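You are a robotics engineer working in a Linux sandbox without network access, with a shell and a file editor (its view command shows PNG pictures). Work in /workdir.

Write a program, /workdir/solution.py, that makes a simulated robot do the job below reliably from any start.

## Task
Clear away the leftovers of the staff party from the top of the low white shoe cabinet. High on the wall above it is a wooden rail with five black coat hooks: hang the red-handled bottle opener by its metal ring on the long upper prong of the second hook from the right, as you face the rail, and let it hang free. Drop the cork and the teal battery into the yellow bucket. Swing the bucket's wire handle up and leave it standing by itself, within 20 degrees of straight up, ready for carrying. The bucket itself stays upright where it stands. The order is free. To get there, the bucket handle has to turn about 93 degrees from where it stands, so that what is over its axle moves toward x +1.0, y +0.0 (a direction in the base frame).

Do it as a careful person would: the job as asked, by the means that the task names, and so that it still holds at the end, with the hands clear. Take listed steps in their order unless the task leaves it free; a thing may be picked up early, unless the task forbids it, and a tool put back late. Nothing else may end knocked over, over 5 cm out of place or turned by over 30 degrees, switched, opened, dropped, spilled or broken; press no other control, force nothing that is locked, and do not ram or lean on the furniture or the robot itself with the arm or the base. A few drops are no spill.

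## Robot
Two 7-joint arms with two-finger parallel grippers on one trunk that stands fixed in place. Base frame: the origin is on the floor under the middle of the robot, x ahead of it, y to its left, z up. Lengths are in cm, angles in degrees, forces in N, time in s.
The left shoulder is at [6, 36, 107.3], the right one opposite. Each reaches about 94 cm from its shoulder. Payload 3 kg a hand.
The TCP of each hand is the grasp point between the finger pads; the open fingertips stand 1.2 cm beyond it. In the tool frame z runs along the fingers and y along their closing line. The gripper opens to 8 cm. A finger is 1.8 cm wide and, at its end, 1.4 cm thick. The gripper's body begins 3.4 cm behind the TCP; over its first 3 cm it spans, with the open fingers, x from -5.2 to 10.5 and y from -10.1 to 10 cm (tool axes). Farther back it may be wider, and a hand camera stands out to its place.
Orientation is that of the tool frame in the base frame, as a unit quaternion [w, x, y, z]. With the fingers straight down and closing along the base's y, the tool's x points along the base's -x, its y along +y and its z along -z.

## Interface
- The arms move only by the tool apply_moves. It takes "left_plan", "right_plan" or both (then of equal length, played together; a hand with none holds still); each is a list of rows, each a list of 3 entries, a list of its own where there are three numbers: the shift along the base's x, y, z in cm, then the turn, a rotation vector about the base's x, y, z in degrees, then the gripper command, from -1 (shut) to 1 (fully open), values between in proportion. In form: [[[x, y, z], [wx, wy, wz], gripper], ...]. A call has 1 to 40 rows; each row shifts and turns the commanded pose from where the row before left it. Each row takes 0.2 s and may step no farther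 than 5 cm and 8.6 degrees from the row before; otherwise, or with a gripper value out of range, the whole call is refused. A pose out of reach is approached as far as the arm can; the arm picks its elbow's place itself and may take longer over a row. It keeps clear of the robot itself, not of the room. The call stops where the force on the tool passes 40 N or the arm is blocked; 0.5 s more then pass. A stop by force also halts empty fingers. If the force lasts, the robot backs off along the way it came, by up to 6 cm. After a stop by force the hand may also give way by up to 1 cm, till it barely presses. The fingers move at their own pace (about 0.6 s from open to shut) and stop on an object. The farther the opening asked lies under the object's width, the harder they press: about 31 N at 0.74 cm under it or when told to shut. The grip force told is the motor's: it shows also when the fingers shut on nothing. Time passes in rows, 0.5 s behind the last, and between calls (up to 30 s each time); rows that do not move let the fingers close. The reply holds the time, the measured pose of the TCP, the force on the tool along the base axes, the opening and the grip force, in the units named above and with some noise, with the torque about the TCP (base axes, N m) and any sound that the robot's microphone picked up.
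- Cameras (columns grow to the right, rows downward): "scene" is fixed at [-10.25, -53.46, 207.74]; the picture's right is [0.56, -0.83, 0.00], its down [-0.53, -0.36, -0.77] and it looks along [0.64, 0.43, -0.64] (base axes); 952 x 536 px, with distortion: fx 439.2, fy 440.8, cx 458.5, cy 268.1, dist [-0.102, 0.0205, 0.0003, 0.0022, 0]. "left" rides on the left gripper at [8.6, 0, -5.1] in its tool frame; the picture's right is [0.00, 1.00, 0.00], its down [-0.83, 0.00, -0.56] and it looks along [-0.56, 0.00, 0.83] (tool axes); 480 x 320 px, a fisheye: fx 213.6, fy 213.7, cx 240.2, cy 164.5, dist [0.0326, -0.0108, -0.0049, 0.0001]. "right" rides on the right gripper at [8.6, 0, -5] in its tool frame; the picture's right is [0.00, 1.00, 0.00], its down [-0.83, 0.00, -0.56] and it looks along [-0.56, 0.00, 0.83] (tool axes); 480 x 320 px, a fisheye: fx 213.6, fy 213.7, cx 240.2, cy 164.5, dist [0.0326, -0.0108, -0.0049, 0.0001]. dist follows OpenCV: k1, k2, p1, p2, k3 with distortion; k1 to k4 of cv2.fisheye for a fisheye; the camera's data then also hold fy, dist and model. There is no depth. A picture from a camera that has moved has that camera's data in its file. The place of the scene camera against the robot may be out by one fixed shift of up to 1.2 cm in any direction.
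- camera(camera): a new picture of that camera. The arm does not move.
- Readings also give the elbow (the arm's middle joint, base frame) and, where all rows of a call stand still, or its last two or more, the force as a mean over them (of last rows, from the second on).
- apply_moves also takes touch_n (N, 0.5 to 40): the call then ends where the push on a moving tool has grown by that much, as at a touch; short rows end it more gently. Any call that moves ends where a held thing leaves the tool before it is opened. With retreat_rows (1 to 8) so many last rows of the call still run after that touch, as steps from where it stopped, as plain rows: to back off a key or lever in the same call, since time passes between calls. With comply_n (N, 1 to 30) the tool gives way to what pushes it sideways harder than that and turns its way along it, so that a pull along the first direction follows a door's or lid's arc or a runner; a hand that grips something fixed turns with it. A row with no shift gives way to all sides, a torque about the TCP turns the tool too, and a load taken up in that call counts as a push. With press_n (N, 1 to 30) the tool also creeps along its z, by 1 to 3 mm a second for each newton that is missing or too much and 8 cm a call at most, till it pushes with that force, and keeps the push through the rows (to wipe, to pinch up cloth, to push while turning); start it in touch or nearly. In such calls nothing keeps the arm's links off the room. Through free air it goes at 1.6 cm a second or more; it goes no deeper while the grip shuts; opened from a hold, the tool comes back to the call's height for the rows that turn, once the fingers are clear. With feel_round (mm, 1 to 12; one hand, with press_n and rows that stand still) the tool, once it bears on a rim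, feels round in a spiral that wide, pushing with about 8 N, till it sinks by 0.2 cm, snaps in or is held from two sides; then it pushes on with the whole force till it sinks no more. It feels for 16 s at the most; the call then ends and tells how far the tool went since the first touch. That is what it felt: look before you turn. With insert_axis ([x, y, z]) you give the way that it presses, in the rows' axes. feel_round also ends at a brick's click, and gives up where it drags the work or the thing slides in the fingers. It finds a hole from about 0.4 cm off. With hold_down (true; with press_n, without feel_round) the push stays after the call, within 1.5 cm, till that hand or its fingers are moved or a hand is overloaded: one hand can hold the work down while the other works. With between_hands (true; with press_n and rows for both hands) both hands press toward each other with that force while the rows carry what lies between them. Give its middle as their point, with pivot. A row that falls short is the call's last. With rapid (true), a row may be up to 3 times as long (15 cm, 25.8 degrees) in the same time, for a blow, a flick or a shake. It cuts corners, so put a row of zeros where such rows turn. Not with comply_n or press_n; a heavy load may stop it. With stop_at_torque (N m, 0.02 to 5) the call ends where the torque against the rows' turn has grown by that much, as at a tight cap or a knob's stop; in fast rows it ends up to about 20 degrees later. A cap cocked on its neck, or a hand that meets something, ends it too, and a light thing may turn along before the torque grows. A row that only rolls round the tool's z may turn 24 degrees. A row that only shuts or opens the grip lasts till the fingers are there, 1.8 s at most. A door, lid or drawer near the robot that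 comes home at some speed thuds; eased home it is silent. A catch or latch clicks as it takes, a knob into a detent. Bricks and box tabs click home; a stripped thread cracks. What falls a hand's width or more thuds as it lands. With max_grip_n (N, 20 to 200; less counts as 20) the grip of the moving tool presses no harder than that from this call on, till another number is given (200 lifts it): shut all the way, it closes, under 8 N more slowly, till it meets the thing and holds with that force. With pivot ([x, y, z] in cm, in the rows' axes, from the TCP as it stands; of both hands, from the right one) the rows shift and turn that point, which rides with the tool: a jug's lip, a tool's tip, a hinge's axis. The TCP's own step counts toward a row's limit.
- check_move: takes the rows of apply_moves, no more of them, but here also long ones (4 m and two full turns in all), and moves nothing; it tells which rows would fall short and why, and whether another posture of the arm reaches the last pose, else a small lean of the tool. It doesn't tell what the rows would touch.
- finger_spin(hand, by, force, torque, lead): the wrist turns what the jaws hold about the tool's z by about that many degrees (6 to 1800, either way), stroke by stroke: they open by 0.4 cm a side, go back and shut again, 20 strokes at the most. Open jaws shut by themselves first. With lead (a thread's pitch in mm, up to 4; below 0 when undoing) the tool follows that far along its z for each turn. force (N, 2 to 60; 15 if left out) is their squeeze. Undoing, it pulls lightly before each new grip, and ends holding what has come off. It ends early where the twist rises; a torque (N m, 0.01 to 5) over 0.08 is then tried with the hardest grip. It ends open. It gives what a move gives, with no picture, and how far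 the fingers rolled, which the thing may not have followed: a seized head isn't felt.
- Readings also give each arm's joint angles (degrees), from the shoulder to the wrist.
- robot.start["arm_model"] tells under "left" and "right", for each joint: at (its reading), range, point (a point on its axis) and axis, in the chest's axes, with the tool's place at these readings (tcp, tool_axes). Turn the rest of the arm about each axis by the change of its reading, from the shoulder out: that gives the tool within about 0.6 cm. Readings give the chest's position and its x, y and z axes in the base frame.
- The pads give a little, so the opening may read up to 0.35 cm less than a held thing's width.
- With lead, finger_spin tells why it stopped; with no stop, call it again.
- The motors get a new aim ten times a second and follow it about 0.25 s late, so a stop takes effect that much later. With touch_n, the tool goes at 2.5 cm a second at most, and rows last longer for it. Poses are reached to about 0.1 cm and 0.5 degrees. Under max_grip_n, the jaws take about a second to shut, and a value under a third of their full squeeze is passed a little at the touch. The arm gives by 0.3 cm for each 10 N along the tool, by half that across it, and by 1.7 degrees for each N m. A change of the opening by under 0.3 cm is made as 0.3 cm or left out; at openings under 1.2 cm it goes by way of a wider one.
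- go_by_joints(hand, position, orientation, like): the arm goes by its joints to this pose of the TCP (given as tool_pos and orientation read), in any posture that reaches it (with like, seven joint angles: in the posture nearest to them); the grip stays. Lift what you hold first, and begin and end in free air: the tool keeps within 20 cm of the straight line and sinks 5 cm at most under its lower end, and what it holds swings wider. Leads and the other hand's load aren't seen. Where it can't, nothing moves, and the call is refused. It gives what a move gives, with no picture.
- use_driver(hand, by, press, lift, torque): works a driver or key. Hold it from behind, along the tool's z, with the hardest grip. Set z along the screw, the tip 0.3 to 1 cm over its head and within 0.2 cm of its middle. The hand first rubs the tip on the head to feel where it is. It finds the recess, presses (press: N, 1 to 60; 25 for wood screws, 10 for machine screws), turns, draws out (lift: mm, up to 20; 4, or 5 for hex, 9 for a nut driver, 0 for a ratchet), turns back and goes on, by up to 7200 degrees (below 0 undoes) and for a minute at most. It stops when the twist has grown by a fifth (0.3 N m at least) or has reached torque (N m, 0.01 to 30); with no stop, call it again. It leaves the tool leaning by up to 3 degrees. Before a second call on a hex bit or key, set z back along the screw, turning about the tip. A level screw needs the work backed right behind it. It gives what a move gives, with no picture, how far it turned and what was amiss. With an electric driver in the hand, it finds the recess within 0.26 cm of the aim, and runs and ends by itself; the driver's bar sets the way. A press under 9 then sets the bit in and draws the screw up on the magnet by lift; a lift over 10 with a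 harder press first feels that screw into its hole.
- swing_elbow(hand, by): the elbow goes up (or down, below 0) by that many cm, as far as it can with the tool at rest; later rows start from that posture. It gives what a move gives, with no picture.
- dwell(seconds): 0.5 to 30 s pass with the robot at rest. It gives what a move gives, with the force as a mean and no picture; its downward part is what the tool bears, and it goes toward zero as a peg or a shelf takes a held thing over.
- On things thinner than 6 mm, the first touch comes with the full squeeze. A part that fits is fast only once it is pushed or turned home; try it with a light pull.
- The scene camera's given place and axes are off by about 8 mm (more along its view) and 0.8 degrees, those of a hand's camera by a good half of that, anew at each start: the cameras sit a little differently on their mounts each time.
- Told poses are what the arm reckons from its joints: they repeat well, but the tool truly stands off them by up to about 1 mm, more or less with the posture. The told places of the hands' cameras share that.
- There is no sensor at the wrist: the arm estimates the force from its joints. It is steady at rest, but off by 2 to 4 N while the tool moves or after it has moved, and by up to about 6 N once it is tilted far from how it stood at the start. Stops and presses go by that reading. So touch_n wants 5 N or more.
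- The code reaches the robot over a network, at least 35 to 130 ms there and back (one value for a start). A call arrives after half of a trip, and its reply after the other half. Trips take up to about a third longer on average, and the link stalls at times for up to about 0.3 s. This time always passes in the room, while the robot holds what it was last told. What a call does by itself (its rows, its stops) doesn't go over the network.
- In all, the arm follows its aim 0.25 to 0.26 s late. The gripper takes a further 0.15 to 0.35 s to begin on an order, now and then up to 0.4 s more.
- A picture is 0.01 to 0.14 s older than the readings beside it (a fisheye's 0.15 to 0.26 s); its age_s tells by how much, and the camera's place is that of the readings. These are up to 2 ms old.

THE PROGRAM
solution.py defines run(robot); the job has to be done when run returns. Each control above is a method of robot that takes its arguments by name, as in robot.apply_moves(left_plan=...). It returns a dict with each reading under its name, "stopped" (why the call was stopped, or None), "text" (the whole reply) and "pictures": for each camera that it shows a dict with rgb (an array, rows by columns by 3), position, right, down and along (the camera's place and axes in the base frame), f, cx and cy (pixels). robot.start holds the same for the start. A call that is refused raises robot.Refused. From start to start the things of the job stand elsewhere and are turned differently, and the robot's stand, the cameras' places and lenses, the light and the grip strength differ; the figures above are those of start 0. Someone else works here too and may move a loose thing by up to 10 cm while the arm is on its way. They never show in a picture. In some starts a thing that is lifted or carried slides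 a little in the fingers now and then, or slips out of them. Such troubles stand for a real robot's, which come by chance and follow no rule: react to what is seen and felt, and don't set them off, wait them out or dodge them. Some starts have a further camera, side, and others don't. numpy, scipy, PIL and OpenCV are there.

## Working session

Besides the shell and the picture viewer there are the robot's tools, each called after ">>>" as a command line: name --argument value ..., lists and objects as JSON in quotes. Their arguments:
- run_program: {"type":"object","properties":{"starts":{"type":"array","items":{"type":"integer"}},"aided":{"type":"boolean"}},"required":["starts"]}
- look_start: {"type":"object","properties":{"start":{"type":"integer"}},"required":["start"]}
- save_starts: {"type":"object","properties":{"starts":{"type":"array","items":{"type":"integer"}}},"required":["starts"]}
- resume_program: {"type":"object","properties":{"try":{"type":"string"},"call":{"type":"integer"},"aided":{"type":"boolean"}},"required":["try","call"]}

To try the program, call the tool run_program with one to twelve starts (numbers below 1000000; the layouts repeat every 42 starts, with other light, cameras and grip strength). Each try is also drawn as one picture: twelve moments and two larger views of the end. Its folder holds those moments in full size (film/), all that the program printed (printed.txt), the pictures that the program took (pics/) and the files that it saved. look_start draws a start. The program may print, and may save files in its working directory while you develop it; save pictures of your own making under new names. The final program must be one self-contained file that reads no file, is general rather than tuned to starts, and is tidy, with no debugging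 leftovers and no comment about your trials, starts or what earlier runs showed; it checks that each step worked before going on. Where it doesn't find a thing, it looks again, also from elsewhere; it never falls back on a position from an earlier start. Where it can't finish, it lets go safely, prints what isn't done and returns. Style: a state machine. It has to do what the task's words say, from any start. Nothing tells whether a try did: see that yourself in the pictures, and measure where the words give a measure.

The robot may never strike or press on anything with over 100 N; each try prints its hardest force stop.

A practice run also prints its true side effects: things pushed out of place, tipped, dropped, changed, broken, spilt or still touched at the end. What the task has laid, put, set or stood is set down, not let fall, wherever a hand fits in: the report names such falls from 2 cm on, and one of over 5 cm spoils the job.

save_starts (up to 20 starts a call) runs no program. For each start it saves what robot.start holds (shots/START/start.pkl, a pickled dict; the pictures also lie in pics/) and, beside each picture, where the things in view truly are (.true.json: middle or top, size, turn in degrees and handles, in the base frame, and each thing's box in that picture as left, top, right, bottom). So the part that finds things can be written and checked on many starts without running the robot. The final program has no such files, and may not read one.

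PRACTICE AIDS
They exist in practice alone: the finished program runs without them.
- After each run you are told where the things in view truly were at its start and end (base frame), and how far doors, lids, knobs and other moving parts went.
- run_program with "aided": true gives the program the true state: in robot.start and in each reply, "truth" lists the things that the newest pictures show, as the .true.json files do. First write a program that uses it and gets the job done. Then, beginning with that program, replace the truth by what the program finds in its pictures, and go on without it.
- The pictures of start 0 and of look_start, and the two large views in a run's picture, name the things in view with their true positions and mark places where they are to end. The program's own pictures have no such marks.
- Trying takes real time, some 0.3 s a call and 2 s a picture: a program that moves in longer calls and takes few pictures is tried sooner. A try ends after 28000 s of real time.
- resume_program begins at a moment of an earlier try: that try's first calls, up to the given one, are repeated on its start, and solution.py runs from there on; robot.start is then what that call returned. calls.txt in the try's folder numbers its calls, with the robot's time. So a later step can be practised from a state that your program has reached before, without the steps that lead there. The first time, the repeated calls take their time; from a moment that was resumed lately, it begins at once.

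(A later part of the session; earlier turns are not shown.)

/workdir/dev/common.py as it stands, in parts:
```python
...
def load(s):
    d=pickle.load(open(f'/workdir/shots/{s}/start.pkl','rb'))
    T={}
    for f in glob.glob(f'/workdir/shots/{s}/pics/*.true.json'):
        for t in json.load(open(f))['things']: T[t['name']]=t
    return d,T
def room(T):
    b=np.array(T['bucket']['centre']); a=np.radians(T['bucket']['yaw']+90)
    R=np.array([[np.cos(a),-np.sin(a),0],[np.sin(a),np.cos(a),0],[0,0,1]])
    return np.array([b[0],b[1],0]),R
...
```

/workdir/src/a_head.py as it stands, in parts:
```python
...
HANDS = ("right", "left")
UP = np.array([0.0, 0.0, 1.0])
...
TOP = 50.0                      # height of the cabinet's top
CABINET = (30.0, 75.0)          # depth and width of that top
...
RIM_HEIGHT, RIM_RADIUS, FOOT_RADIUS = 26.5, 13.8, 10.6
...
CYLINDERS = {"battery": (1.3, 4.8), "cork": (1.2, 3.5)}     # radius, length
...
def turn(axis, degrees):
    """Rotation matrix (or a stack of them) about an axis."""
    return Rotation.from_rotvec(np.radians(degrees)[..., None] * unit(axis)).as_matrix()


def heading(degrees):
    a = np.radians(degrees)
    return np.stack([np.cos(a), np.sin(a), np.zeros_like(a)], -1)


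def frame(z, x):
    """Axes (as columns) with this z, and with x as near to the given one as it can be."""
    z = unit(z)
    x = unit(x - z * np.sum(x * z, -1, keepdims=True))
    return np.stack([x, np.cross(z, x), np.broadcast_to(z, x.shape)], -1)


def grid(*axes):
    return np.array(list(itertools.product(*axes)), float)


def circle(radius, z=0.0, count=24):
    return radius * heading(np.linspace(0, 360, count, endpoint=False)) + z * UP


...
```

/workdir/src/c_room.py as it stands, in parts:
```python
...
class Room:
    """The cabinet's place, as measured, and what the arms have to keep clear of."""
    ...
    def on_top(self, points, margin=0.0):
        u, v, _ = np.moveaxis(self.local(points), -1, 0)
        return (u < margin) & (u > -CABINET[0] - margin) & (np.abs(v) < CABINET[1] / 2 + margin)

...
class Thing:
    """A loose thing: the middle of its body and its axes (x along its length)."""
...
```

View /tmp/m.png

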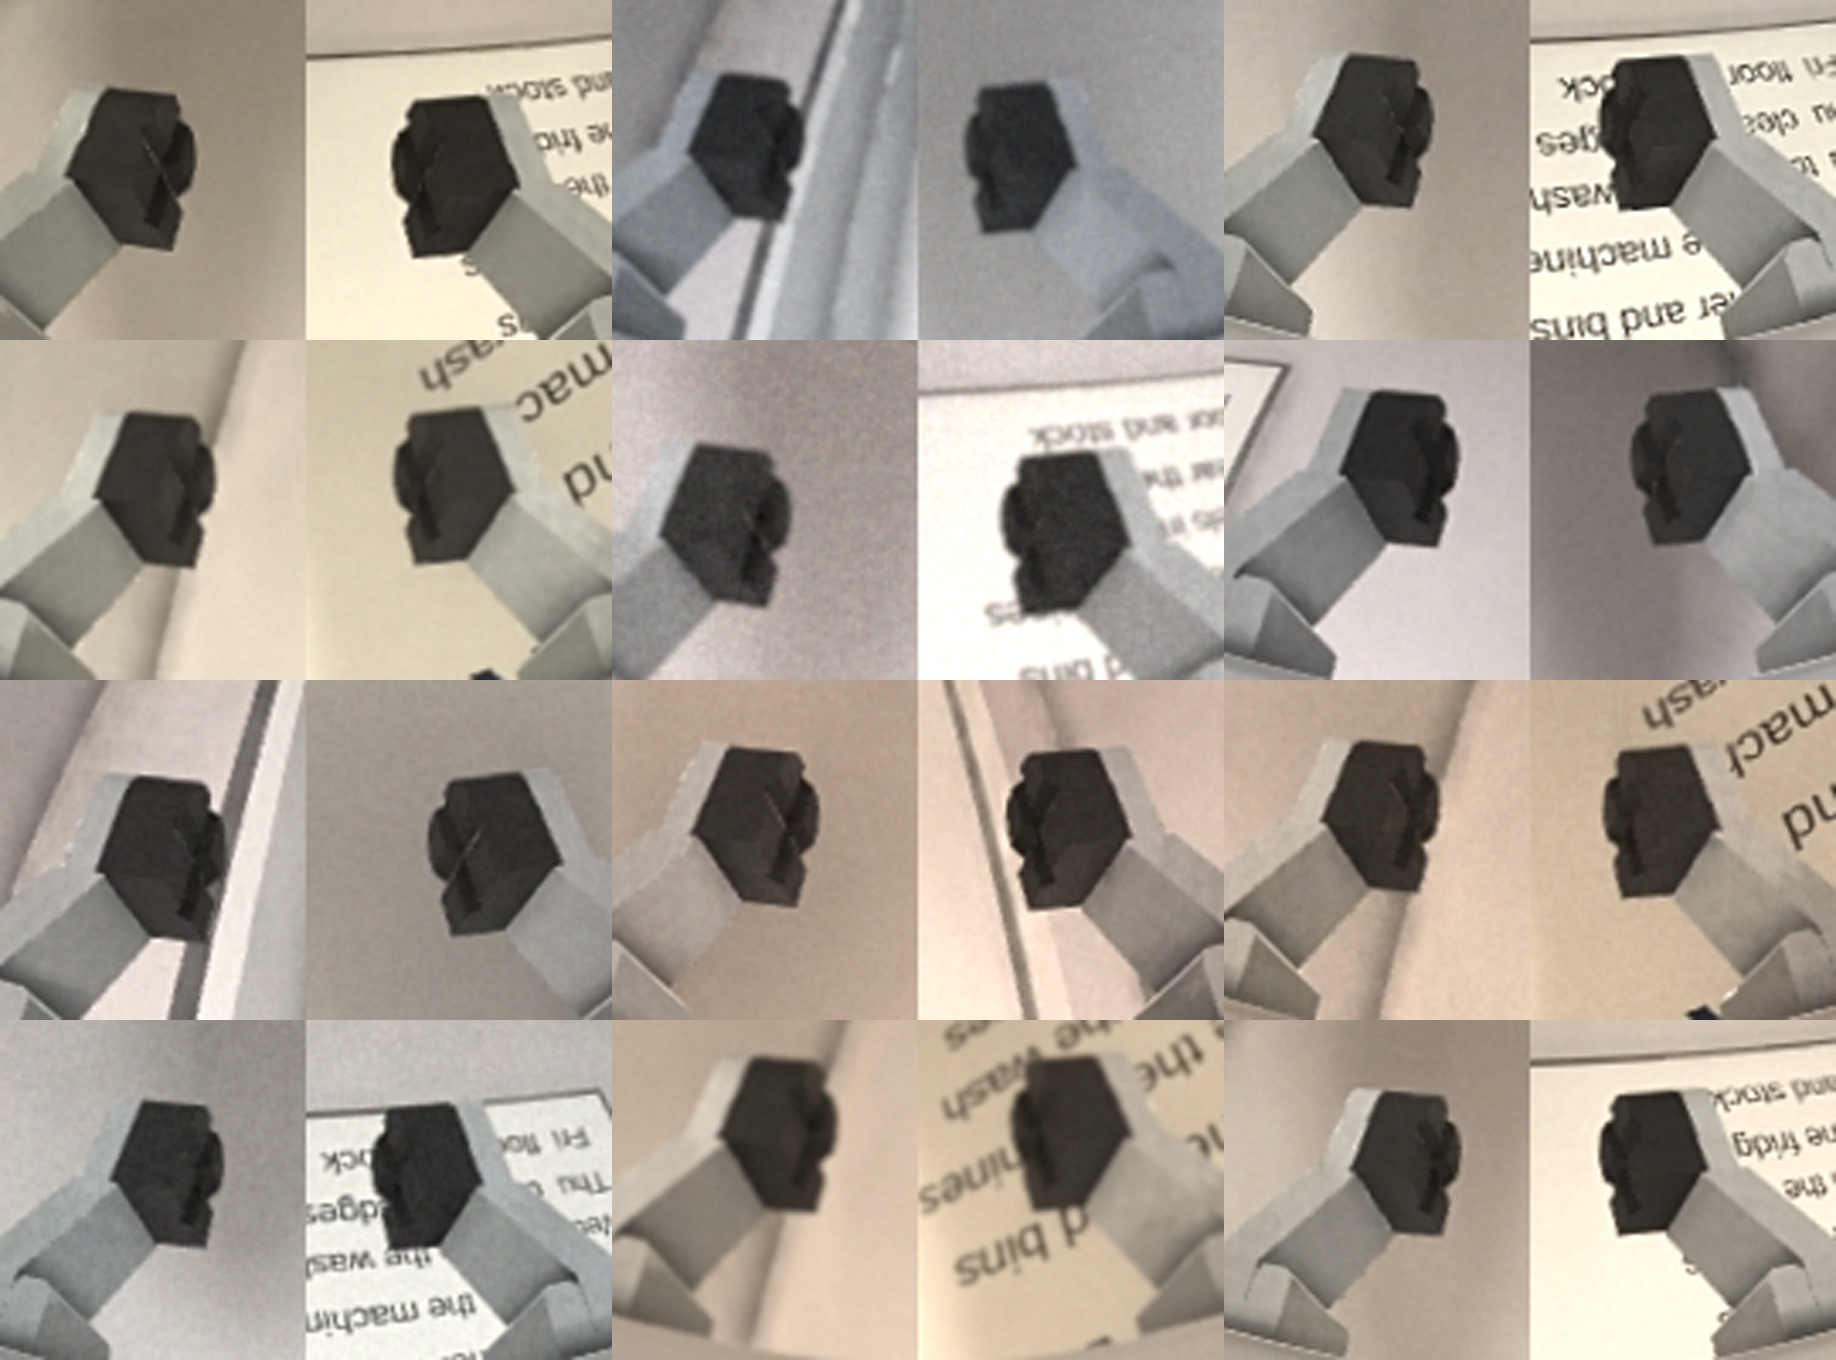

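View /tmp/m2.png

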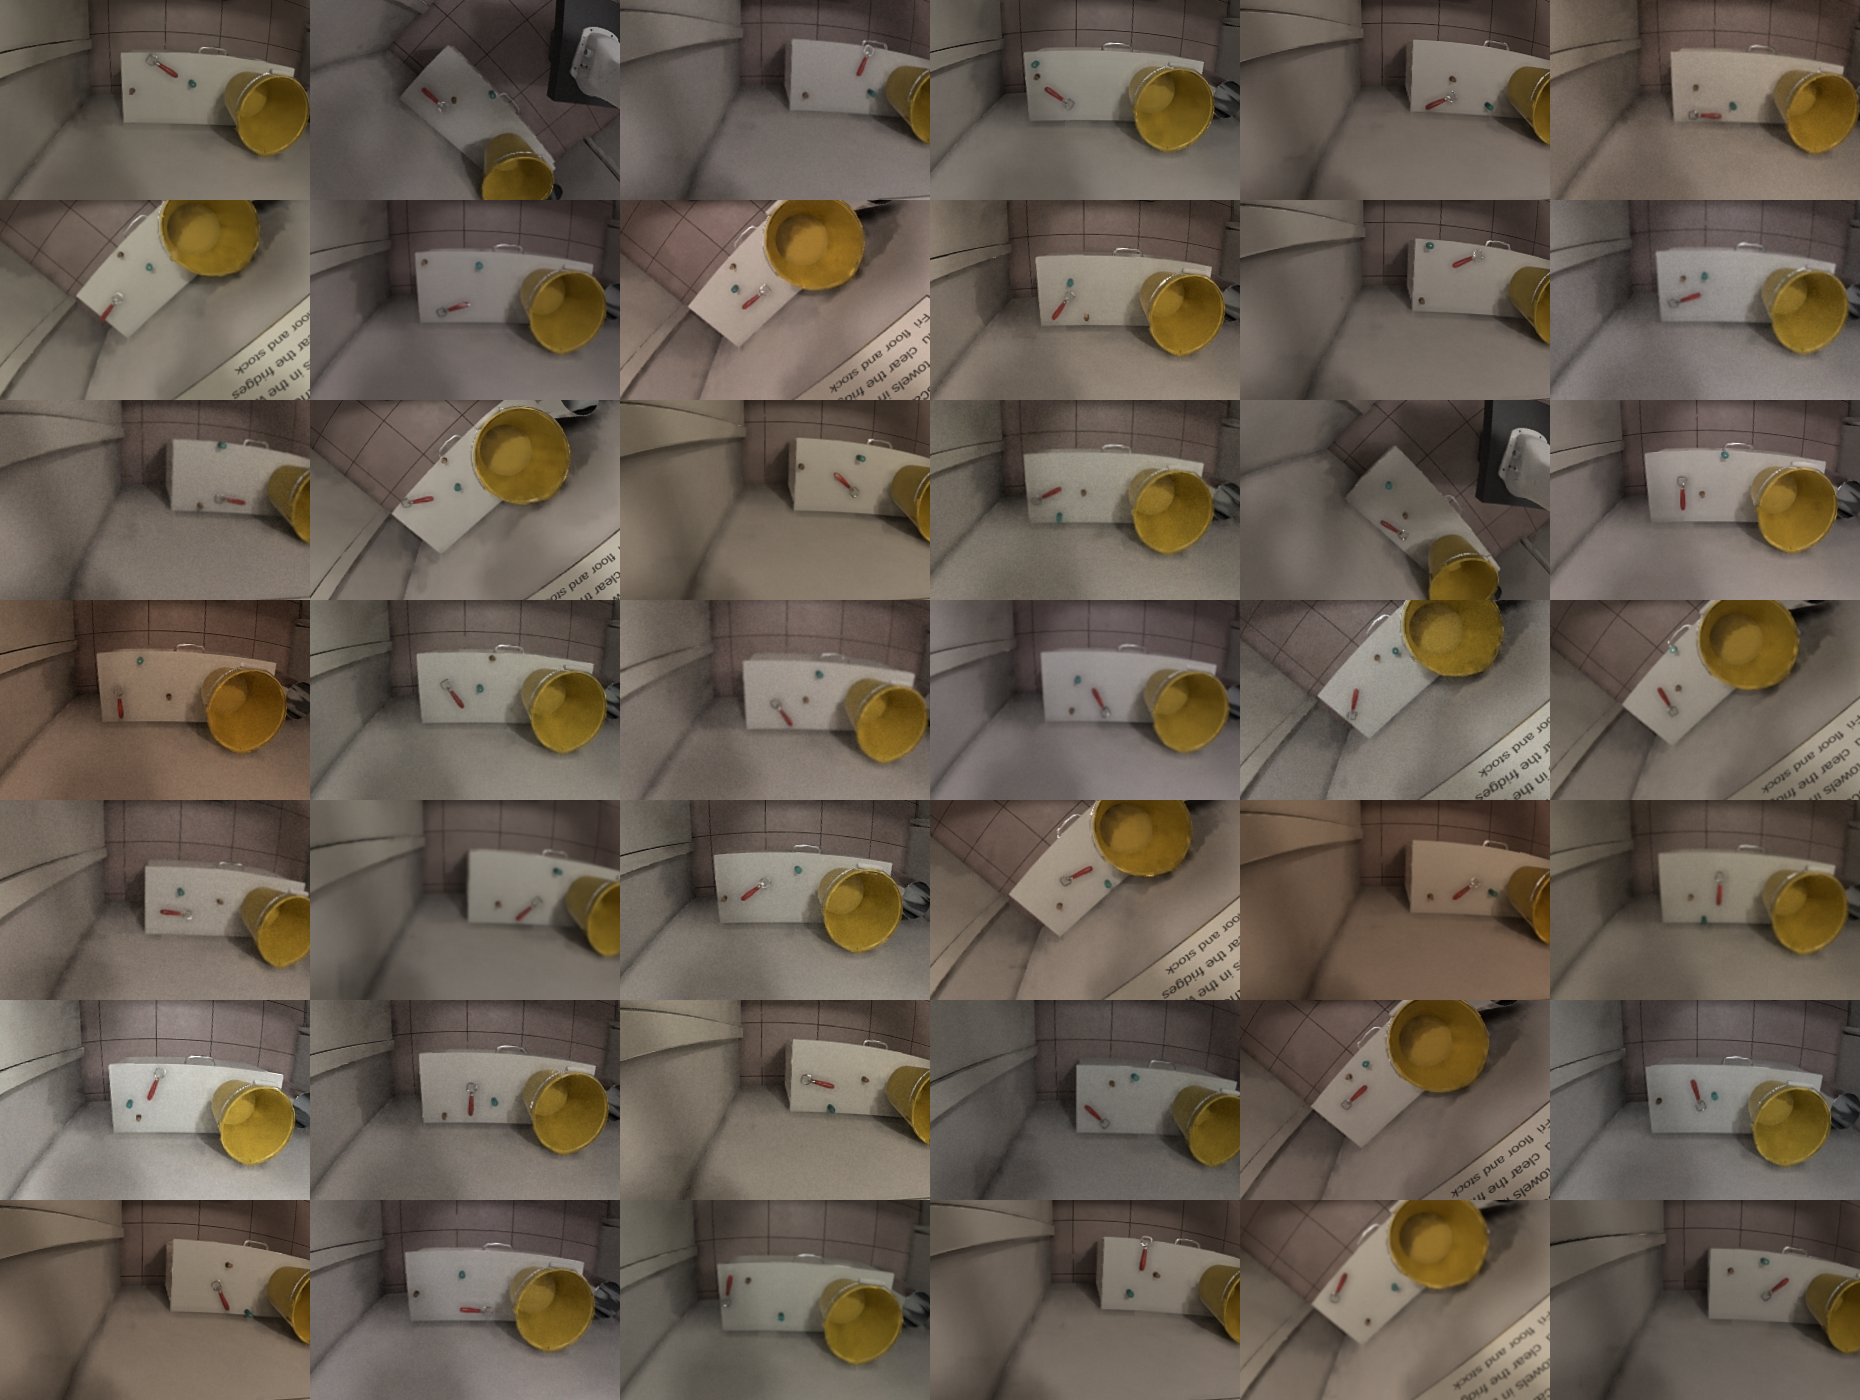

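```bash
cd /workdir; cat > src/e_see.py <<'E'
# ---------------------------------------------------------------- seeing

PAD_MIDDLE = np.array([0.0, 4.45, 0.3])     # of the dark pad of an open finger, in tool axes
AROUND = heading(np.arange(0, 360, 15.0))[:, :2]
# The opener's red handle: radius along its length. The ring's opening is at RING.
HANDLE = ((-7.0, 0.5), (-6.3, 1.05), (-4.5, 1.15), (-2.0, 1.12), (1.7, 0.8))
RING = 5.3


class Picture:
    """A picture of a hand's fisheye camera, with the camera's mounting error taken out."""

    def __init__(self, data, mount=np.zeros(6), white=np.ones(3)):
        told = np.array([data["right"], data["down"], data["along"]])
        self.position = np.array(data["position"]) + mount[:3] @ told
        self.axes = Rotation.from_rotvec(mount[3:]).as_matrix() @ told
        self.focus, self.centre = np.array([data["f"], data["fy"]]), np.array([data["cx"], data["cy"]])
        self.bend = np.r_[np.asarray(data["dist"])[::-1], 1.0]
        self.rgb = cv2.GaussianBlur(data["rgb"].astype(np.float32), (0, 0), 0.7) / np.float32(white)
        self.grey = self.rgb.mean(2)
        rows, columns = np.indices(self.grey.shape)
        self.pixels = np.stack([columns, rows], -1).astype(float)
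        self.inside = np.linalg.norm(self.pixels - self.centre, axis=2) < 228
        self.inside[[0, -1]] = False
        red, green, blue = np.log(np.moveaxis(self.rgb, 2, 0) + 4)
        self.red, self.blue = red - green, blue - green

    def project(self, points):
        x = (np.asarray(points) - self.position) @ self.axes.T
        r = np.maximum(np.hypot(x[..., 0], x[..., 1]), 1e-9)
        angle = np.arctan2(r, x[..., 2])
        bent = angle * np.polyval(self.bend, np.minimum(angle, 1.3) ** 2)
        return self.centre + self.focus * x[..., :2] * (bent / r)[..., None]

    def ray(self, pixels):
        x = (np.asarray(pixels) - self.centre) / self.focus
        bent = angle = np.maximum(np.linalg.norm(x, axis=-1, keepdims=True), 1e-9)
        for _ in range(6):
            angle = bent / np.polyval(self.bend, angle ** 2)
        return np.concatenate([x * np.sin(angle) / bent, np.cos(angle)], -1) @ self.axes

    def at_height(self, pixels, z):
        ray = self.ray(pixels)
        return self.position + ray * (z - self.position[2]) / np.minimum(ray[..., 2:], -1e-3)

    def sample(self, image, points):
        """The image's values where the points show (0 outside the picture)."""
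        where = self.project(points).astype(np.float32)
        flat = where.reshape(-1, where.shape[-2], 2)
        values = cv2.remap(image.astype(np.float32), flat[..., 0], flat[..., 1], cv2.INTER_LINEAR)
        return values.reshape(where.shape[:-1])

    def mask(self, colour):
        red, blue = self.red, self.blue
        rule = {"bucket": lambda: (blue < -0.6) & (red > -0.1) & (red < -0.45 * blue),
                "battery": lambda: (red < -0.3) & (blue > -0.35),
                "opener": lambda: (red > 0.48) & (blue > -0.3 * red),
                "cork": lambda: (red > 0.1) & (blue < -0.16) & (blue < -0.45 * red) & (red > -0.3 * blue)}
        return rule[colour]() & self.inside


def disc(radius):
    return cv2.getStructuringElement(cv2.MORPH_ELLIPSE, (2 * radius + 1, 2 * radius + 1))


def grown(mask, radius):
    return cv2.dilate(mask.astype(np.uint8), disc(radius)) > 0


def blobs(mask, least, join=0):
    """The mask's connected parts, largest first; parts less than join pixels apart are one."""
    count, labels = cv2.connectedComponents((grown(mask, join) if join else mask).astype(np.uint8))
    sizes = np.bincount(labels[mask], minlength=count)
    return [mask & (labels == i) for i in np.argsort(-sizes)[:12] if i and sizes[i] >= least]


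def white_of(data):
    """The camera's colour cast, from the brighter, paler pixels."""
    rgb = data["rgb"].reshape(-1, 3).astype(float)
    rgb = rgb[(rgb.sum(1) > np.median(rgb.sum(1))) & (rgb.min(1) > 0.45 * rgb.max(1)) & (rgb.max(1) < 250)]
    return np.median(rgb / rgb.mean(1, keepdims=True), 0)


def find_pads(picture, expected):
    """The middles of the two dark finger pads, in pixels, or None."""
    found = []
    for guess in expected:
        near = np.linalg.norm(picture.pixels - guess, axis=2)
        dark, pale = np.median(picture.grey[near < 9]), np.percentile(picture.grey[near < 45], 55)
        mask = (picture.grey < dark + 0.4 * (pale - dark)) & (near < 48)
        mask = cv2.morphologyEx(mask.astype(np.uint8), cv2.MORPH_OPEN, disc(4)) > 0
        pads = [blob for blob in blobs(mask, 850) if blob.sum() < 1550]
        if not pads:
            return None
        found.append(picture.pixels[pads[0]].mean(0))
    return np.array(found)


def find_mount(data, p, rot):
    """How the camera sits on its hand (shift and turn), from the open fingers' pads, or None."""
    pads = p + (PAD_MIDDLE * [[1, -1, 1], [1, 1, 1]]) @ rot.T
    picture = Picture(data)
    seen = find_pads(picture, picture.project(pads))
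    if seen is None:
        return None
    told, place = picture.axes, picture.position
    spread = np.r_[[0.3] * 3, [0.005] * 3]

    def misfit(scaled):
        mount = scaled * spread
        picture.position = place + mount[:3] @ told
        picture.axes = Rotation.from_rotvec(mount[3:]).as_matrix() @ told
        return np.r_[(picture.project(pads) - seen).ravel() / 0.3, scaled]

    fit = least_squares(misfit, np.zeros(6))
    return fit.x * spread if fit.cost < 15 else None


def outline(picture, blob):
    """How far the blob extends in each direction, and where that is not the picture's edge."""
    pixels = picture.pixels[blob]
    reach = pixels @ AROUND.T
    ends = pixels[reach.argmax(0)].astype(int)
    return picture, reach.max(0) + 0.4, ~grown(~picture.inside, 2)[ends[:, 1], ends[:, 0]]


def fit_outline(outlines, shape, guess):
    """Fits shape(values), the points of a convex body, to outlines; gives values and misfit."""

    def misfit(values):
        points = shape(values[:-1])
        return np.concatenate([((picture.project(points) @ AROUND.T).max(0) + values[-1] - reach)[free]
                               for picture, reach, free in outlines] + [1.5 * values[-1:]])

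    fit = least_squares(misfit, np.r_[guess, 0.0], loss="soft_l1", x_scale="jac", max_nfev=40)
    return fit.x[:-1], np.mean(np.abs(fit.fun))


def find_bucket(pictures):
    """The middle of the bucket's foot, or None."""
    cone = np.vstack([circle(FOOT_RADIUS, 0, 48), circle(RIM_RADIUS, RIM_HEIGHT - 1.0, 48),
                      circle(RIM_RADIUS - 0.2, RIM_HEIGHT, 48)]) + TOP * UP
    seen = [(picture, blob) for picture in pictures for blob in blobs(picture.mask("bucket"), 900, 3)[:1]]
    if not seen:
        return None
    picture, blob = max(seen, key=lambda entry: entry[1].sum())
    guess = picture.at_height(picture.pixels[blob].mean(0), TOP + 0.7 * RIM_HEIGHT)[:2]
    place, misfit = fit_outline([outline(*entry) for entry in seen], lambda v: cone + np.r_[v, 0], guess)
    return np.r_[place, TOP] if misfit < 4 else None


def find_cabinet(pictures, bucket, known=None):
    """Fits the cabinet's top, on which the bucket stands, to the edges in the pictures."""
    cell, half = 0.25, 85
    ticks = np.arange(-half, half, cell)
    plane = bucket + np.stack([*np.meshgrid(ticks, ticks), np.zeros((len(ticks),) * 2)], -1)
    views = [(np.log(picture.sample(picture.grey, plane) + 8),
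              picture.sample(picture.inside & ~grown(picture.mask("bucket"), 6), plane) > 0.99)
             for picture in pictures]
    depth, width = CABINET
    along, across = np.linspace(-width / 2 + 1, width / 2 - 1, 37), np.linspace(1 - depth, -1, 20)
    edge = np.array([(-depth, v, 1, 0) for v in along] + [(0, v, -1, 0) for v in along]
                    + [(u, side * width / 2, 0, -side) for u in across for side in (-1, 1)])

    def scorer(blur):
        """Scores places (x, y, yaw) by how much brighter it is inside the edges than outside."""
        slopes = np.zeros((2, *plane.shape[:2]), np.float32)
        for view, valid in views:
            view, valid = cv2.GaussianBlur(view, (0, 0), blur / cell), ~grown(~valid, int(2 * blur / cell))
            slope = np.array(np.gradient(view, cell)[::-1]) * blur
            slopes += valid * slope / (np.linalg.norm(slope, axis=0) + 0.05)

        def score(places):
            axes = turn(UP, places[:, 2])[:, :2, :2].transpose(0, 2, 1)
            where = np.float32((edge[:, :2] @ axes + places[:, None, :2] - bucket[:2] + half) / cell)
            seen = [cv2.remap(s, where[..., 0], where[..., 1], cv2.INTER_LINEAR) for s in slopes]
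            return np.sum(np.stack(seen, -1) * (edge[:, 2:] @ axes), -1).mean(1)

        return score

    if known is None:
        u, v, yaw = grid(np.arange(10, 21, 1.5), np.arange(-28, 29, 1.5), np.arange(-90, 91, 2)).T
        places = np.column_stack([(bucket + u[:, None] * heading(yaw) + v[:, None] * heading(yaw + 90))[:, :2], yaw])
        best = places[scorer(1.0)(places).argmax()]
    else:
        best = np.r_[known.origin[:2], known.yaw]
    for blur in (0.7, 0.35):
        score = scorer(blur)
        fit = minimize(lambda place: -score(place[None])[0], best, method="Nelder-Mead",
                       options={"initial_simplex": best + np.vstack([np.zeros(3), 0.6 * np.eye(3)]), "xatol": 0.02})
        best = fit.x
    return Room(*best) if -fit.fun > 0.2 else None


def body_points(name):
    """Points on the coloured part of a thing, in its own axes."""
    if name == "opener":
        rings = HANDLE
    else:
        radius, length = CYLINDERS[name]
        rings = ((-length / 2, radius), (length / 2, radius))
    return np.vstack([np.roll(circle(radius, x, 20), 1, axis=1) for x, radius in rings])


def resting(name, standing, values):
    """The thing as it stands or lies on the cabinet at x, y (and yaw, if it lies)."""
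    radius, length = CYLINDERS.get(name, (1.15, 0))
    if standing:
        return Thing(name, [*values[:2], TOP + length / 2], frame(np.array([1.0, 0, 0]), UP))
    return Thing(name, [*values[:2], TOP + radius], turn(UP, values[2]))


def thing_blob(picture, room, name):
    """The blob of the thing's colour on the cabinet whose size fits best, or None."""
    radius, length = CYLINDERS.get(name, (1.0, 8.7))
    mask = picture.mask(name)
    if name == "cork":
        for bucket in blobs(picture.mask("bucket"), 2500, 3):
            hull = cv2.convexHull(np.int32(picture.pixels[bucket]))
            mask &= ~grown(cv2.fillConvexPoly(np.zeros(mask.shape, np.uint8), hull, 1), 3)
        mask = cv2.morphologyEx(mask.astype(np.uint8), cv2.MORPH_OPEN, disc(1)) > 0
    best, least = None, np.log(3.5)
    for blob in blobs(mask, 12, 1):
        place = picture.at_height(picture.pixels[blob].mean(0), TOP + 1.5)
        area = 2.2 * radius * length * (picture.focus[0] / np.linalg.norm(place - picture.position)) ** 2
        if room.on_top(place, 1.5) and abs(np.log(blob.sum() / area)) < least:
            best, least = blob, abs(np.log(blob.sum() / area))
    return best


def find_thing(pictures, room, name, expected=None):
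    """The cork, battery or opener on the cabinet, or None; expected settles close calls."""
    seen = [(picture, thing_blob(picture, room, name)) for picture in pictures]
    seen = [(picture, blob, picture.at_height(picture.pixels[blob].mean(0), TOP + 1.5))
            for picture, blob in seen if blob is not None]
    if not seen:
        return None
    middle = seen[-1][2]
    outlines = [outline(picture, blob) for picture, blob, place in seen if np.linalg.norm(place - middle) < 3]
    points = body_points(name)
    if name == "opener":
        starts = [(False, np.r_[(middle + 2.8 * heading(yaw))[:2], yaw]) for yaw in range(0, 360, 60)]
    else:
        starts = [(True, middle[:2])] + [(False, np.r_[middle[:2], yaw]) for yaw in (0, 60, 120)]
    fits = []
    for standing, guess in starts:
        def shape(values):
            thing = resting(name, standing, values)
            return thing.centre + points @ thing.axes.T

        values, misfit = fit_outline(outlines, shape, guess)
        thing = resting(name, standing, values)
        likely = standing if expected is None else thing.along @ expected.along > 0.8
        fits.append((misfit * (0.7 if likely else 1.0), misfit, thing))
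    _, misfit, thing = min(fits, key=lambda fit: fit[0])
    return thing if misfit < 0.35 * seen[-1][0].focus[0] / np.linalg.norm(middle - seen[-1][0].position) + 0.6 else None


E
cat > dev/tv.py <<'E'
import sys,time; sys.path.insert(0,'dev')
from fake import *
exec(''.join(open(f'src/{n}.py').read() for n in('a_head','b_arm','c_room','d_body','e_see','f_plans'))+open('dev/aid.py').read())
def toolpose(d,h):
    w,x,y,z=d[h+'_orientation']; return np.array(d[h+'_tool_pos']),Rotation.from_quat([x,y,z,w]).as_matrix()
if __name__=='__main__':
    S=[];A=[]
    for s in range(46):
        d,T=load(s)
        for h in HANDS:
            p,R=toolpose(d,h); pic=Picture(d['pictures'][h]); pads=p+(PAD_MIDDLE*[[1,-1,1],[1,1,1]])@R.T
            seen=find_pads(pic,pic.project(pads))
            if seen is None: print('no pads',s,h); continue
            S.append(seen); A.append(np.r_[(pic.position-p)@R,(pic.axes@R).ravel()])
    S=np.array(S);A=np.array(A); print(S.mean(0),S.std(0),pic.project(pads)); print(A.mean(0).round(3).tolist(),A.std(0).round(3).tolist())
    print('sep',np.diff(S,axis=1).mean(0),np.diff(S,axis=1).std(0))
    cam=A.mean(0)[:3]; ax=A.mean(0)[3:].reshape(3,3)
    for r in pic.ray(S.mean(0))@pic.axes.T@ax:
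        for y in(4.3,4.45,4.6): print(cam+r*(np.sign(r[1])*y-cam[1])/r[1])
E
python3 dev/tv.py
```

```text
no pads 4 left
no pads 9 left
no pads 14 right
no pads 14 left
no pads 15 right
no pads 17 left
no pads 26 right
no pads 42 left
no pads 45 left
[[146.72 249.78]
 [333.05 249.76]] [[6.21 5.75]
 [5.98 6.11]] [[143.24 254.98]
 [335.19 255.41]]
[8.626, -0.008, -4.981, -0.0, 1.0, -0.0, -0.827, -0.0, -0.562, -0.562, 0.0, 0.827] [0.043, 0.044, 0.058, 0.001, 0.0, 0.001, 0.001, 0.001, 0.001, 0.001, 0.001, 0.001]
sep [[186.33  -0.02]] [[8.39 1.69]]
[ 0.47 -4.3   0.05]
[ 0.19 -4.45  0.22]
[-0.1 -4.6  0.4]
[0.39 4.3  0.1 ]
[0.1  4.45 0.28]
[-0.18  4.6   0.46]
```

```bash
cd /workdir; ls; ls src dev runs; wc -l src/*.py; cat src/a_head.py src/b_arm.py
```

```text
dev
pics
runs
shots
solution.py
src
start0
dev:
aid.py
common.py
fake.py
feas.py
kin.py
mont.py
s2.py
s3.py
s4.py
s5.py
s6.py
s7.py
summ.py
tv.py
xlib.py

runs:
004_start0
005_start38
006_start11
007_start11

src:
a_head.py
b_arm.py
c_room.py
d_body.py
e_see.py
f_plans.py
   66 src/a_head.py
  135 src/b_arm.py
   78 src/c_room.py
  213 src/d_body.py
  258 src/e_see.py
   59 src/f_plans.py
  809 total
"""Clears the shoe cabinet: cork and battery into the bucket, opener on its hook, handle up.

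Lengths are in cm. The room frame has its origin on the floor under the middle of the
cabinet's back edge, u (x) pointing into the wall, v (y) to the left and z up.
"""
import itertools

import cv2
import numpy as np
from scipy.optimize import least_squares, minimize
from scipy.spatial.transform import Rotation

HANDS = ("right", "left")
UP = np.array([0.0, 0.0, 1.0])

# Sizes of the furniture and of the things.
TOP = 50.0                      # height of the cabinet's top
CABINET = (30.0, 75.0)          # depth and width of that top
WALL_GAP = 1.0                  # between the top's back edge and the wall
RIM_HEIGHT, RIM_RADIUS, FOOT_RADIUS = 26.5, 13.8, 10.6
BAIL_HEIGHT, BAIL_RADIUS, BAIL_REST = 24.5, 14.6, 93.0
CYLINDERS = {"battery": (1.3, 4.8), "cork": (1.2, 3.5)}     # radius, length


# ---------------------------------------------------------------- geometry

def unit(v):
    v = np.asarray(v, float)
    return v / np.linalg.norm(v, axis=-1, keepdims=True)


def turn(axis, degrees):
    """Rotation matrix (or a stack of them) about an axis."""
    return Rotation.from_rotvec(np.radians(degrees)[..., None] * unit(axis)).as_matrix()


def heading(degrees):
    a = np.radians(degrees)
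    return np.stack([np.cos(a), np.sin(a), np.zeros_like(a)], -1)


def frame(z, x):
    """Axes (as columns) with this z, and with x as near to the given one as it can be."""
    z = unit(z)
    x = unit(x - z * np.sum(x * z, -1, keepdims=True))
    return np.stack([x, np.cross(z, x), np.broadcast_to(z, x.shape)], -1)


def grid(*axes):
    return np.array(list(itertools.product(*axes)), float)


def circle(radius, z=0.0, count=24):
    return radius * heading(np.linspace(0, 360, count, endpoint=False)) + z * UP


def box_distance(points, low, high):
    d = np.maximum(np.asarray(low) - points, points - np.asarray(high))
    return np.linalg.norm(np.maximum(d, 0), axis=-1) + np.minimum(d.max(-1), 0)


def segment_distance(points, a, b):
    t = np.clip((points - a) @ (b - a) / ((b - a) @ (b - a)), 0, 1)
    return np.linalg.norm(points - a - t[..., None] * (b - a), axis=-1)


# ---------------------------------------------------------------- arm model

# Balls that cover the right arm: link, place from the shoulder with all joints at zero,
# radius. The left arm is its mirror image.
LINK_BALLS = np.array([
    (1, 0, 7, 0, 6.5), (1, 0, -7, 0, 6.5), (1, 0, 0, 12, 6.5), (1, 0, 0, 18, 6.0),
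    (2, 0, 0, 23, 6.0), (2, 4, 4, 28, 5.8), (2, 8.2, 5.8, 31.6, 5.6),
    (3, 8.2, -5.8, 31.6, 5.6), (3, 8.2, 0, 31.6, 5.6), (3, 4, -4, 36, 5.8), (3, 0, 0, 41, 6.0),
    (4, 0, 0, 46, 5.8), (4, 0, 3.5, 51, 5.0), (4, 0, 7.5, 56, 3.6), (4, 0, 8.5, 60, 3.6),
    (4, 0, 8.5, 64, 3.8), (4, 0, 8, 70, 5.0), (4, 0, 3.5, 70, 5.0),
    (5, 0, 0, 70, 5.0), (5, -4.5, 0, 70, 5.0), (5, -8.8, 0, 65.5, 5.0), (5, -8.8, 0, 71, 5.0),
    (6, -8.8, 0, 77, 4.8), (6, -8.8, 6.3, 78.3, 2.8), (6, -8.8, -6.3, 78.3, 2.8)])
WRIST_BALL = 16
HAND_BULK = np.array([(0, -6, -7, 6), (0, 6, -7, 6), (0, 0, -2, 6), (8, 0, -6, 5), (6, 0, 3, 6)])
FINGER_BALLS = 20


def hand_balls(opening):
    """Balls (x, y, z, radius) that cover the gripper, in tool axes; the fingers come first."""
    half = opening / 2
    fingers = [(x, side * (half + y), z, 0.3) for side in (-1, 1) for x in (-0.6, 0.6)
               for y, z in ((0.3, 0.9), (1.1, 0.9), (0.3, -0.4), (1.2, -0.4), (2.3, -2.4))]
    body = [(x, y, z, 1.0) for x, z in ((-1.1, -4.4), (1.1, -4.4), (-1.6, -7.5), (1.6, -7.5),
                                        (-1.8, -10.8), (1.8, -10.8))
            for y in np.linspace(-9.2, 9.2, 9)]
    block = [(-4.4, y, z, 0.9) for y in (-1.2, 1.2) for z in (-5.2, -8.0)]
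    camera = [(9.3, 0, -6.4, 2.1), (6.5, 0, -8.0, 1.0), (4.0, 0, -9.0, 1.2)]
    return np.array(fingers + body + block + camera)


class Arm:
    """Kinematics of one arm; every method takes a stack of postures (radians)."""

    def __init__(self, start, hand):
        model = start["arm_model"][hand]
        chest, origin = np.array(start["chest axes"]).T, np.array(start["chest position"])
        self.low, self.high = np.radians(model["range"]).T + [[0.008], [-0.008]]
        self.home = np.radians(model["at"])
        self.points = np.array(model["point"]) @ chest.T + origin
        self.axes = unit(np.array(model["axis"]) @ chest.T)
        self.tcp = chest @ model["tcp"] + origin
        self.tool = Rotation.from_matrix(chest @ np.array(model["tool_axes"]).T).as_matrix()
        self.shoulder = self.points[0]
        self.skew = np.array([np.cross(np.eye(3), axis) for axis in self.axes])
        straight = self.chain(np.zeros((1, 7)))
        self.ball_link = LINK_BALLS[:, 0].astype(int)
        places = (LINK_BALLS[:, 1:4] * [1, 1 if hand == "right" else -1, 1]) @ chest.T
        self.ball_place = [(self.shoulder + place - straight[i][1][0]) @ straight[i][0][0]
                           for i, place in zip(self.ball_link, places)]
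        low = np.maximum(self.low, np.radians([-120, -60, -75, 35, -150, -30, -205]))
        high = np.minimum(self.high, np.radians([120, 95, 75, 155, 150, 130, 115]))
        self.seeds = np.random.default_rng(0).uniform(low, high, (30000, 7))
        self.seed_keys = self.key(*self.pose(self.seeds))

    def chain(self, q):
        """Rotation and shift of each link against the posture of the model."""
        angle = (q - self.home)[:, :, None, None]
        rot, shift, links = np.eye(3)[None], np.zeros((1, 3)), []
        for i, (point, k) in enumerate(zip(self.points, self.skew)):
            joint = rot @ point + shift
            rot = rot @ (np.eye(3) + np.sin(angle[:, i]) * k + (1 - np.cos(angle[:, i])) * (k @ k))
            shift = joint - rot @ point
            links.append((rot, shift))
        return links

    def pose(self, q):
        rot, shift = self.chain(np.atleast_2d(q))[-1]
        return rot @ self.tcp + shift, rot @ self.tool

    def bulk(self, q):
        """Places and radii of the links' balls, followed by a few large ones for the gripper."""
        links = self.chain(np.atleast_2d(q))
        places = [links[i][0] @ place + links[i][1] for i, place in zip(self.ball_link, self.ball_place)]
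        places += [links[-1][0] @ (self.tcp + self.tool @ ball[:3]) + links[-1][1] for ball in HAND_BULK]
        return np.stack(places, 1), np.r_[LINK_BALLS[:, 4], HAND_BULK[:, 3]]

    @staticmethod
    def key(p, rot):
        return np.hstack([p - 20 * rot[:, :, 2], 18 * rot[:, :, 2], 10 * rot[:, :, 0]])

    def shortfall(self, p, rot):
        """Quick estimate of how far the wrist would be beyond its reach (below 0: within)."""
        to_hand = p - 20.7 * rot[:, :, 2] - self.shoulder
        ahead = unit(to_hand * [1, 1, 0])
        # The upper arm cannot point far below the level, which shortens the reach downward.
        from_elbow = to_hand - (30.0 * ahead - 12.8 * UP)
        low = from_elbow[:, 2] < -0.45 * np.sum(from_elbow * ahead, 1)
        to_hand = np.where(low[:, None], from_elbow, to_hand)
        along = np.sum(to_hand * rot[:, :, 2], 1)
        across = np.sqrt(np.maximum(np.sum(to_hand ** 2, 1) - along ** 2, 0))
        return np.hypot(along, across - 8.8) - np.where(low, 39.25, 71.85)

    def solve(self, p, rot, q, steps=40):
        """Postures for the poses, by damped least squares from q, and which are reached."""
        q = np.array(np.broadcast_to(q, (len(p), 7)))
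        busy = np.arange(len(p))
        for _ in range(steps):
            links = self.chain(q[busy])
            tcp, tool = links[-1][0] @ self.tcp + links[-1][1], links[-1][0] @ self.tool
            twist = Rotation.from_matrix(rot[busy] @ tool.transpose(0, 2, 1)).as_rotvec()
            error = np.hstack([p[busy] - tcp, 20 * twist])
            size = np.linalg.norm(error, axis=1)
            axes = np.stack([r @ a for (r, _), a in zip(links, self.axes)], 1)
            joints = np.stack([r @ c + s for (r, s), c in zip(links, self.points)], 1)
            jac = np.concatenate([np.cross(axes, tcp[:, None] - joints), 20 * axes], 2)
            normal = jac.transpose(0, 2, 1) @ jac + (0.3 + 2 * size)[:, None, None] * np.eye(6)
            step = (jac @ np.linalg.solve(normal, error[..., None]))[..., 0]
            step /= np.maximum(1, np.abs(step).max(1) / 0.4)[:, None]
            step, busy = step[size > 0.03], busy[size > 0.03]
            if not len(busy):
                break
            q[busy] = np.clip(q[busy] + step, self.low, self.high)
            q[busy, 3] = np.maximum(q[busy, 3], np.radians(32.5))
        return q, ~np.isin(np.arange(len(p)), busy)

    def postures(self, p, rot, near, count=5):
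        """Several postures for each pose: the poses' indices and the postures."""
        keys = self.key(p, rot)
        gap = np.sum(self.seed_keys ** 2, 1) - 2 * keys @ self.seed_keys.T
        seeds = self.seeds[np.argpartition(gap, count, axis=1)[:, :count]]
        seeds = np.concatenate([seeds, np.broadcast_to(near, (len(p), 1, 7))], 1)
        index = np.repeat(np.arange(len(p)), count + 1)
        q, reached = self.solve(p[index], rot[index], seeds.reshape(-1, 7))
        return index[reached], q[reached]

    def awkwardness(self, q):
        """Cost of a posture: joints near their ends, arm stretched, elbow or wrist twisted."""
        slack = np.degrees(np.minimum(q - self.low, self.high - q))
        d = np.degrees(q)
        return (np.sum(np.maximum(0, 1 - slack / 15) ** 2, 1) * 1.5
                + np.maximum(0, 1 - (d[:, 3] - 32) / 25) ** 2
                + 0.6 * (d[:, 2] / 90) ** 2 + 0.3 * (d[:, 4] / 90) ** 2
                + (np.maximum(0, -d[:, 1] - 30) / 30) ** 2)
```

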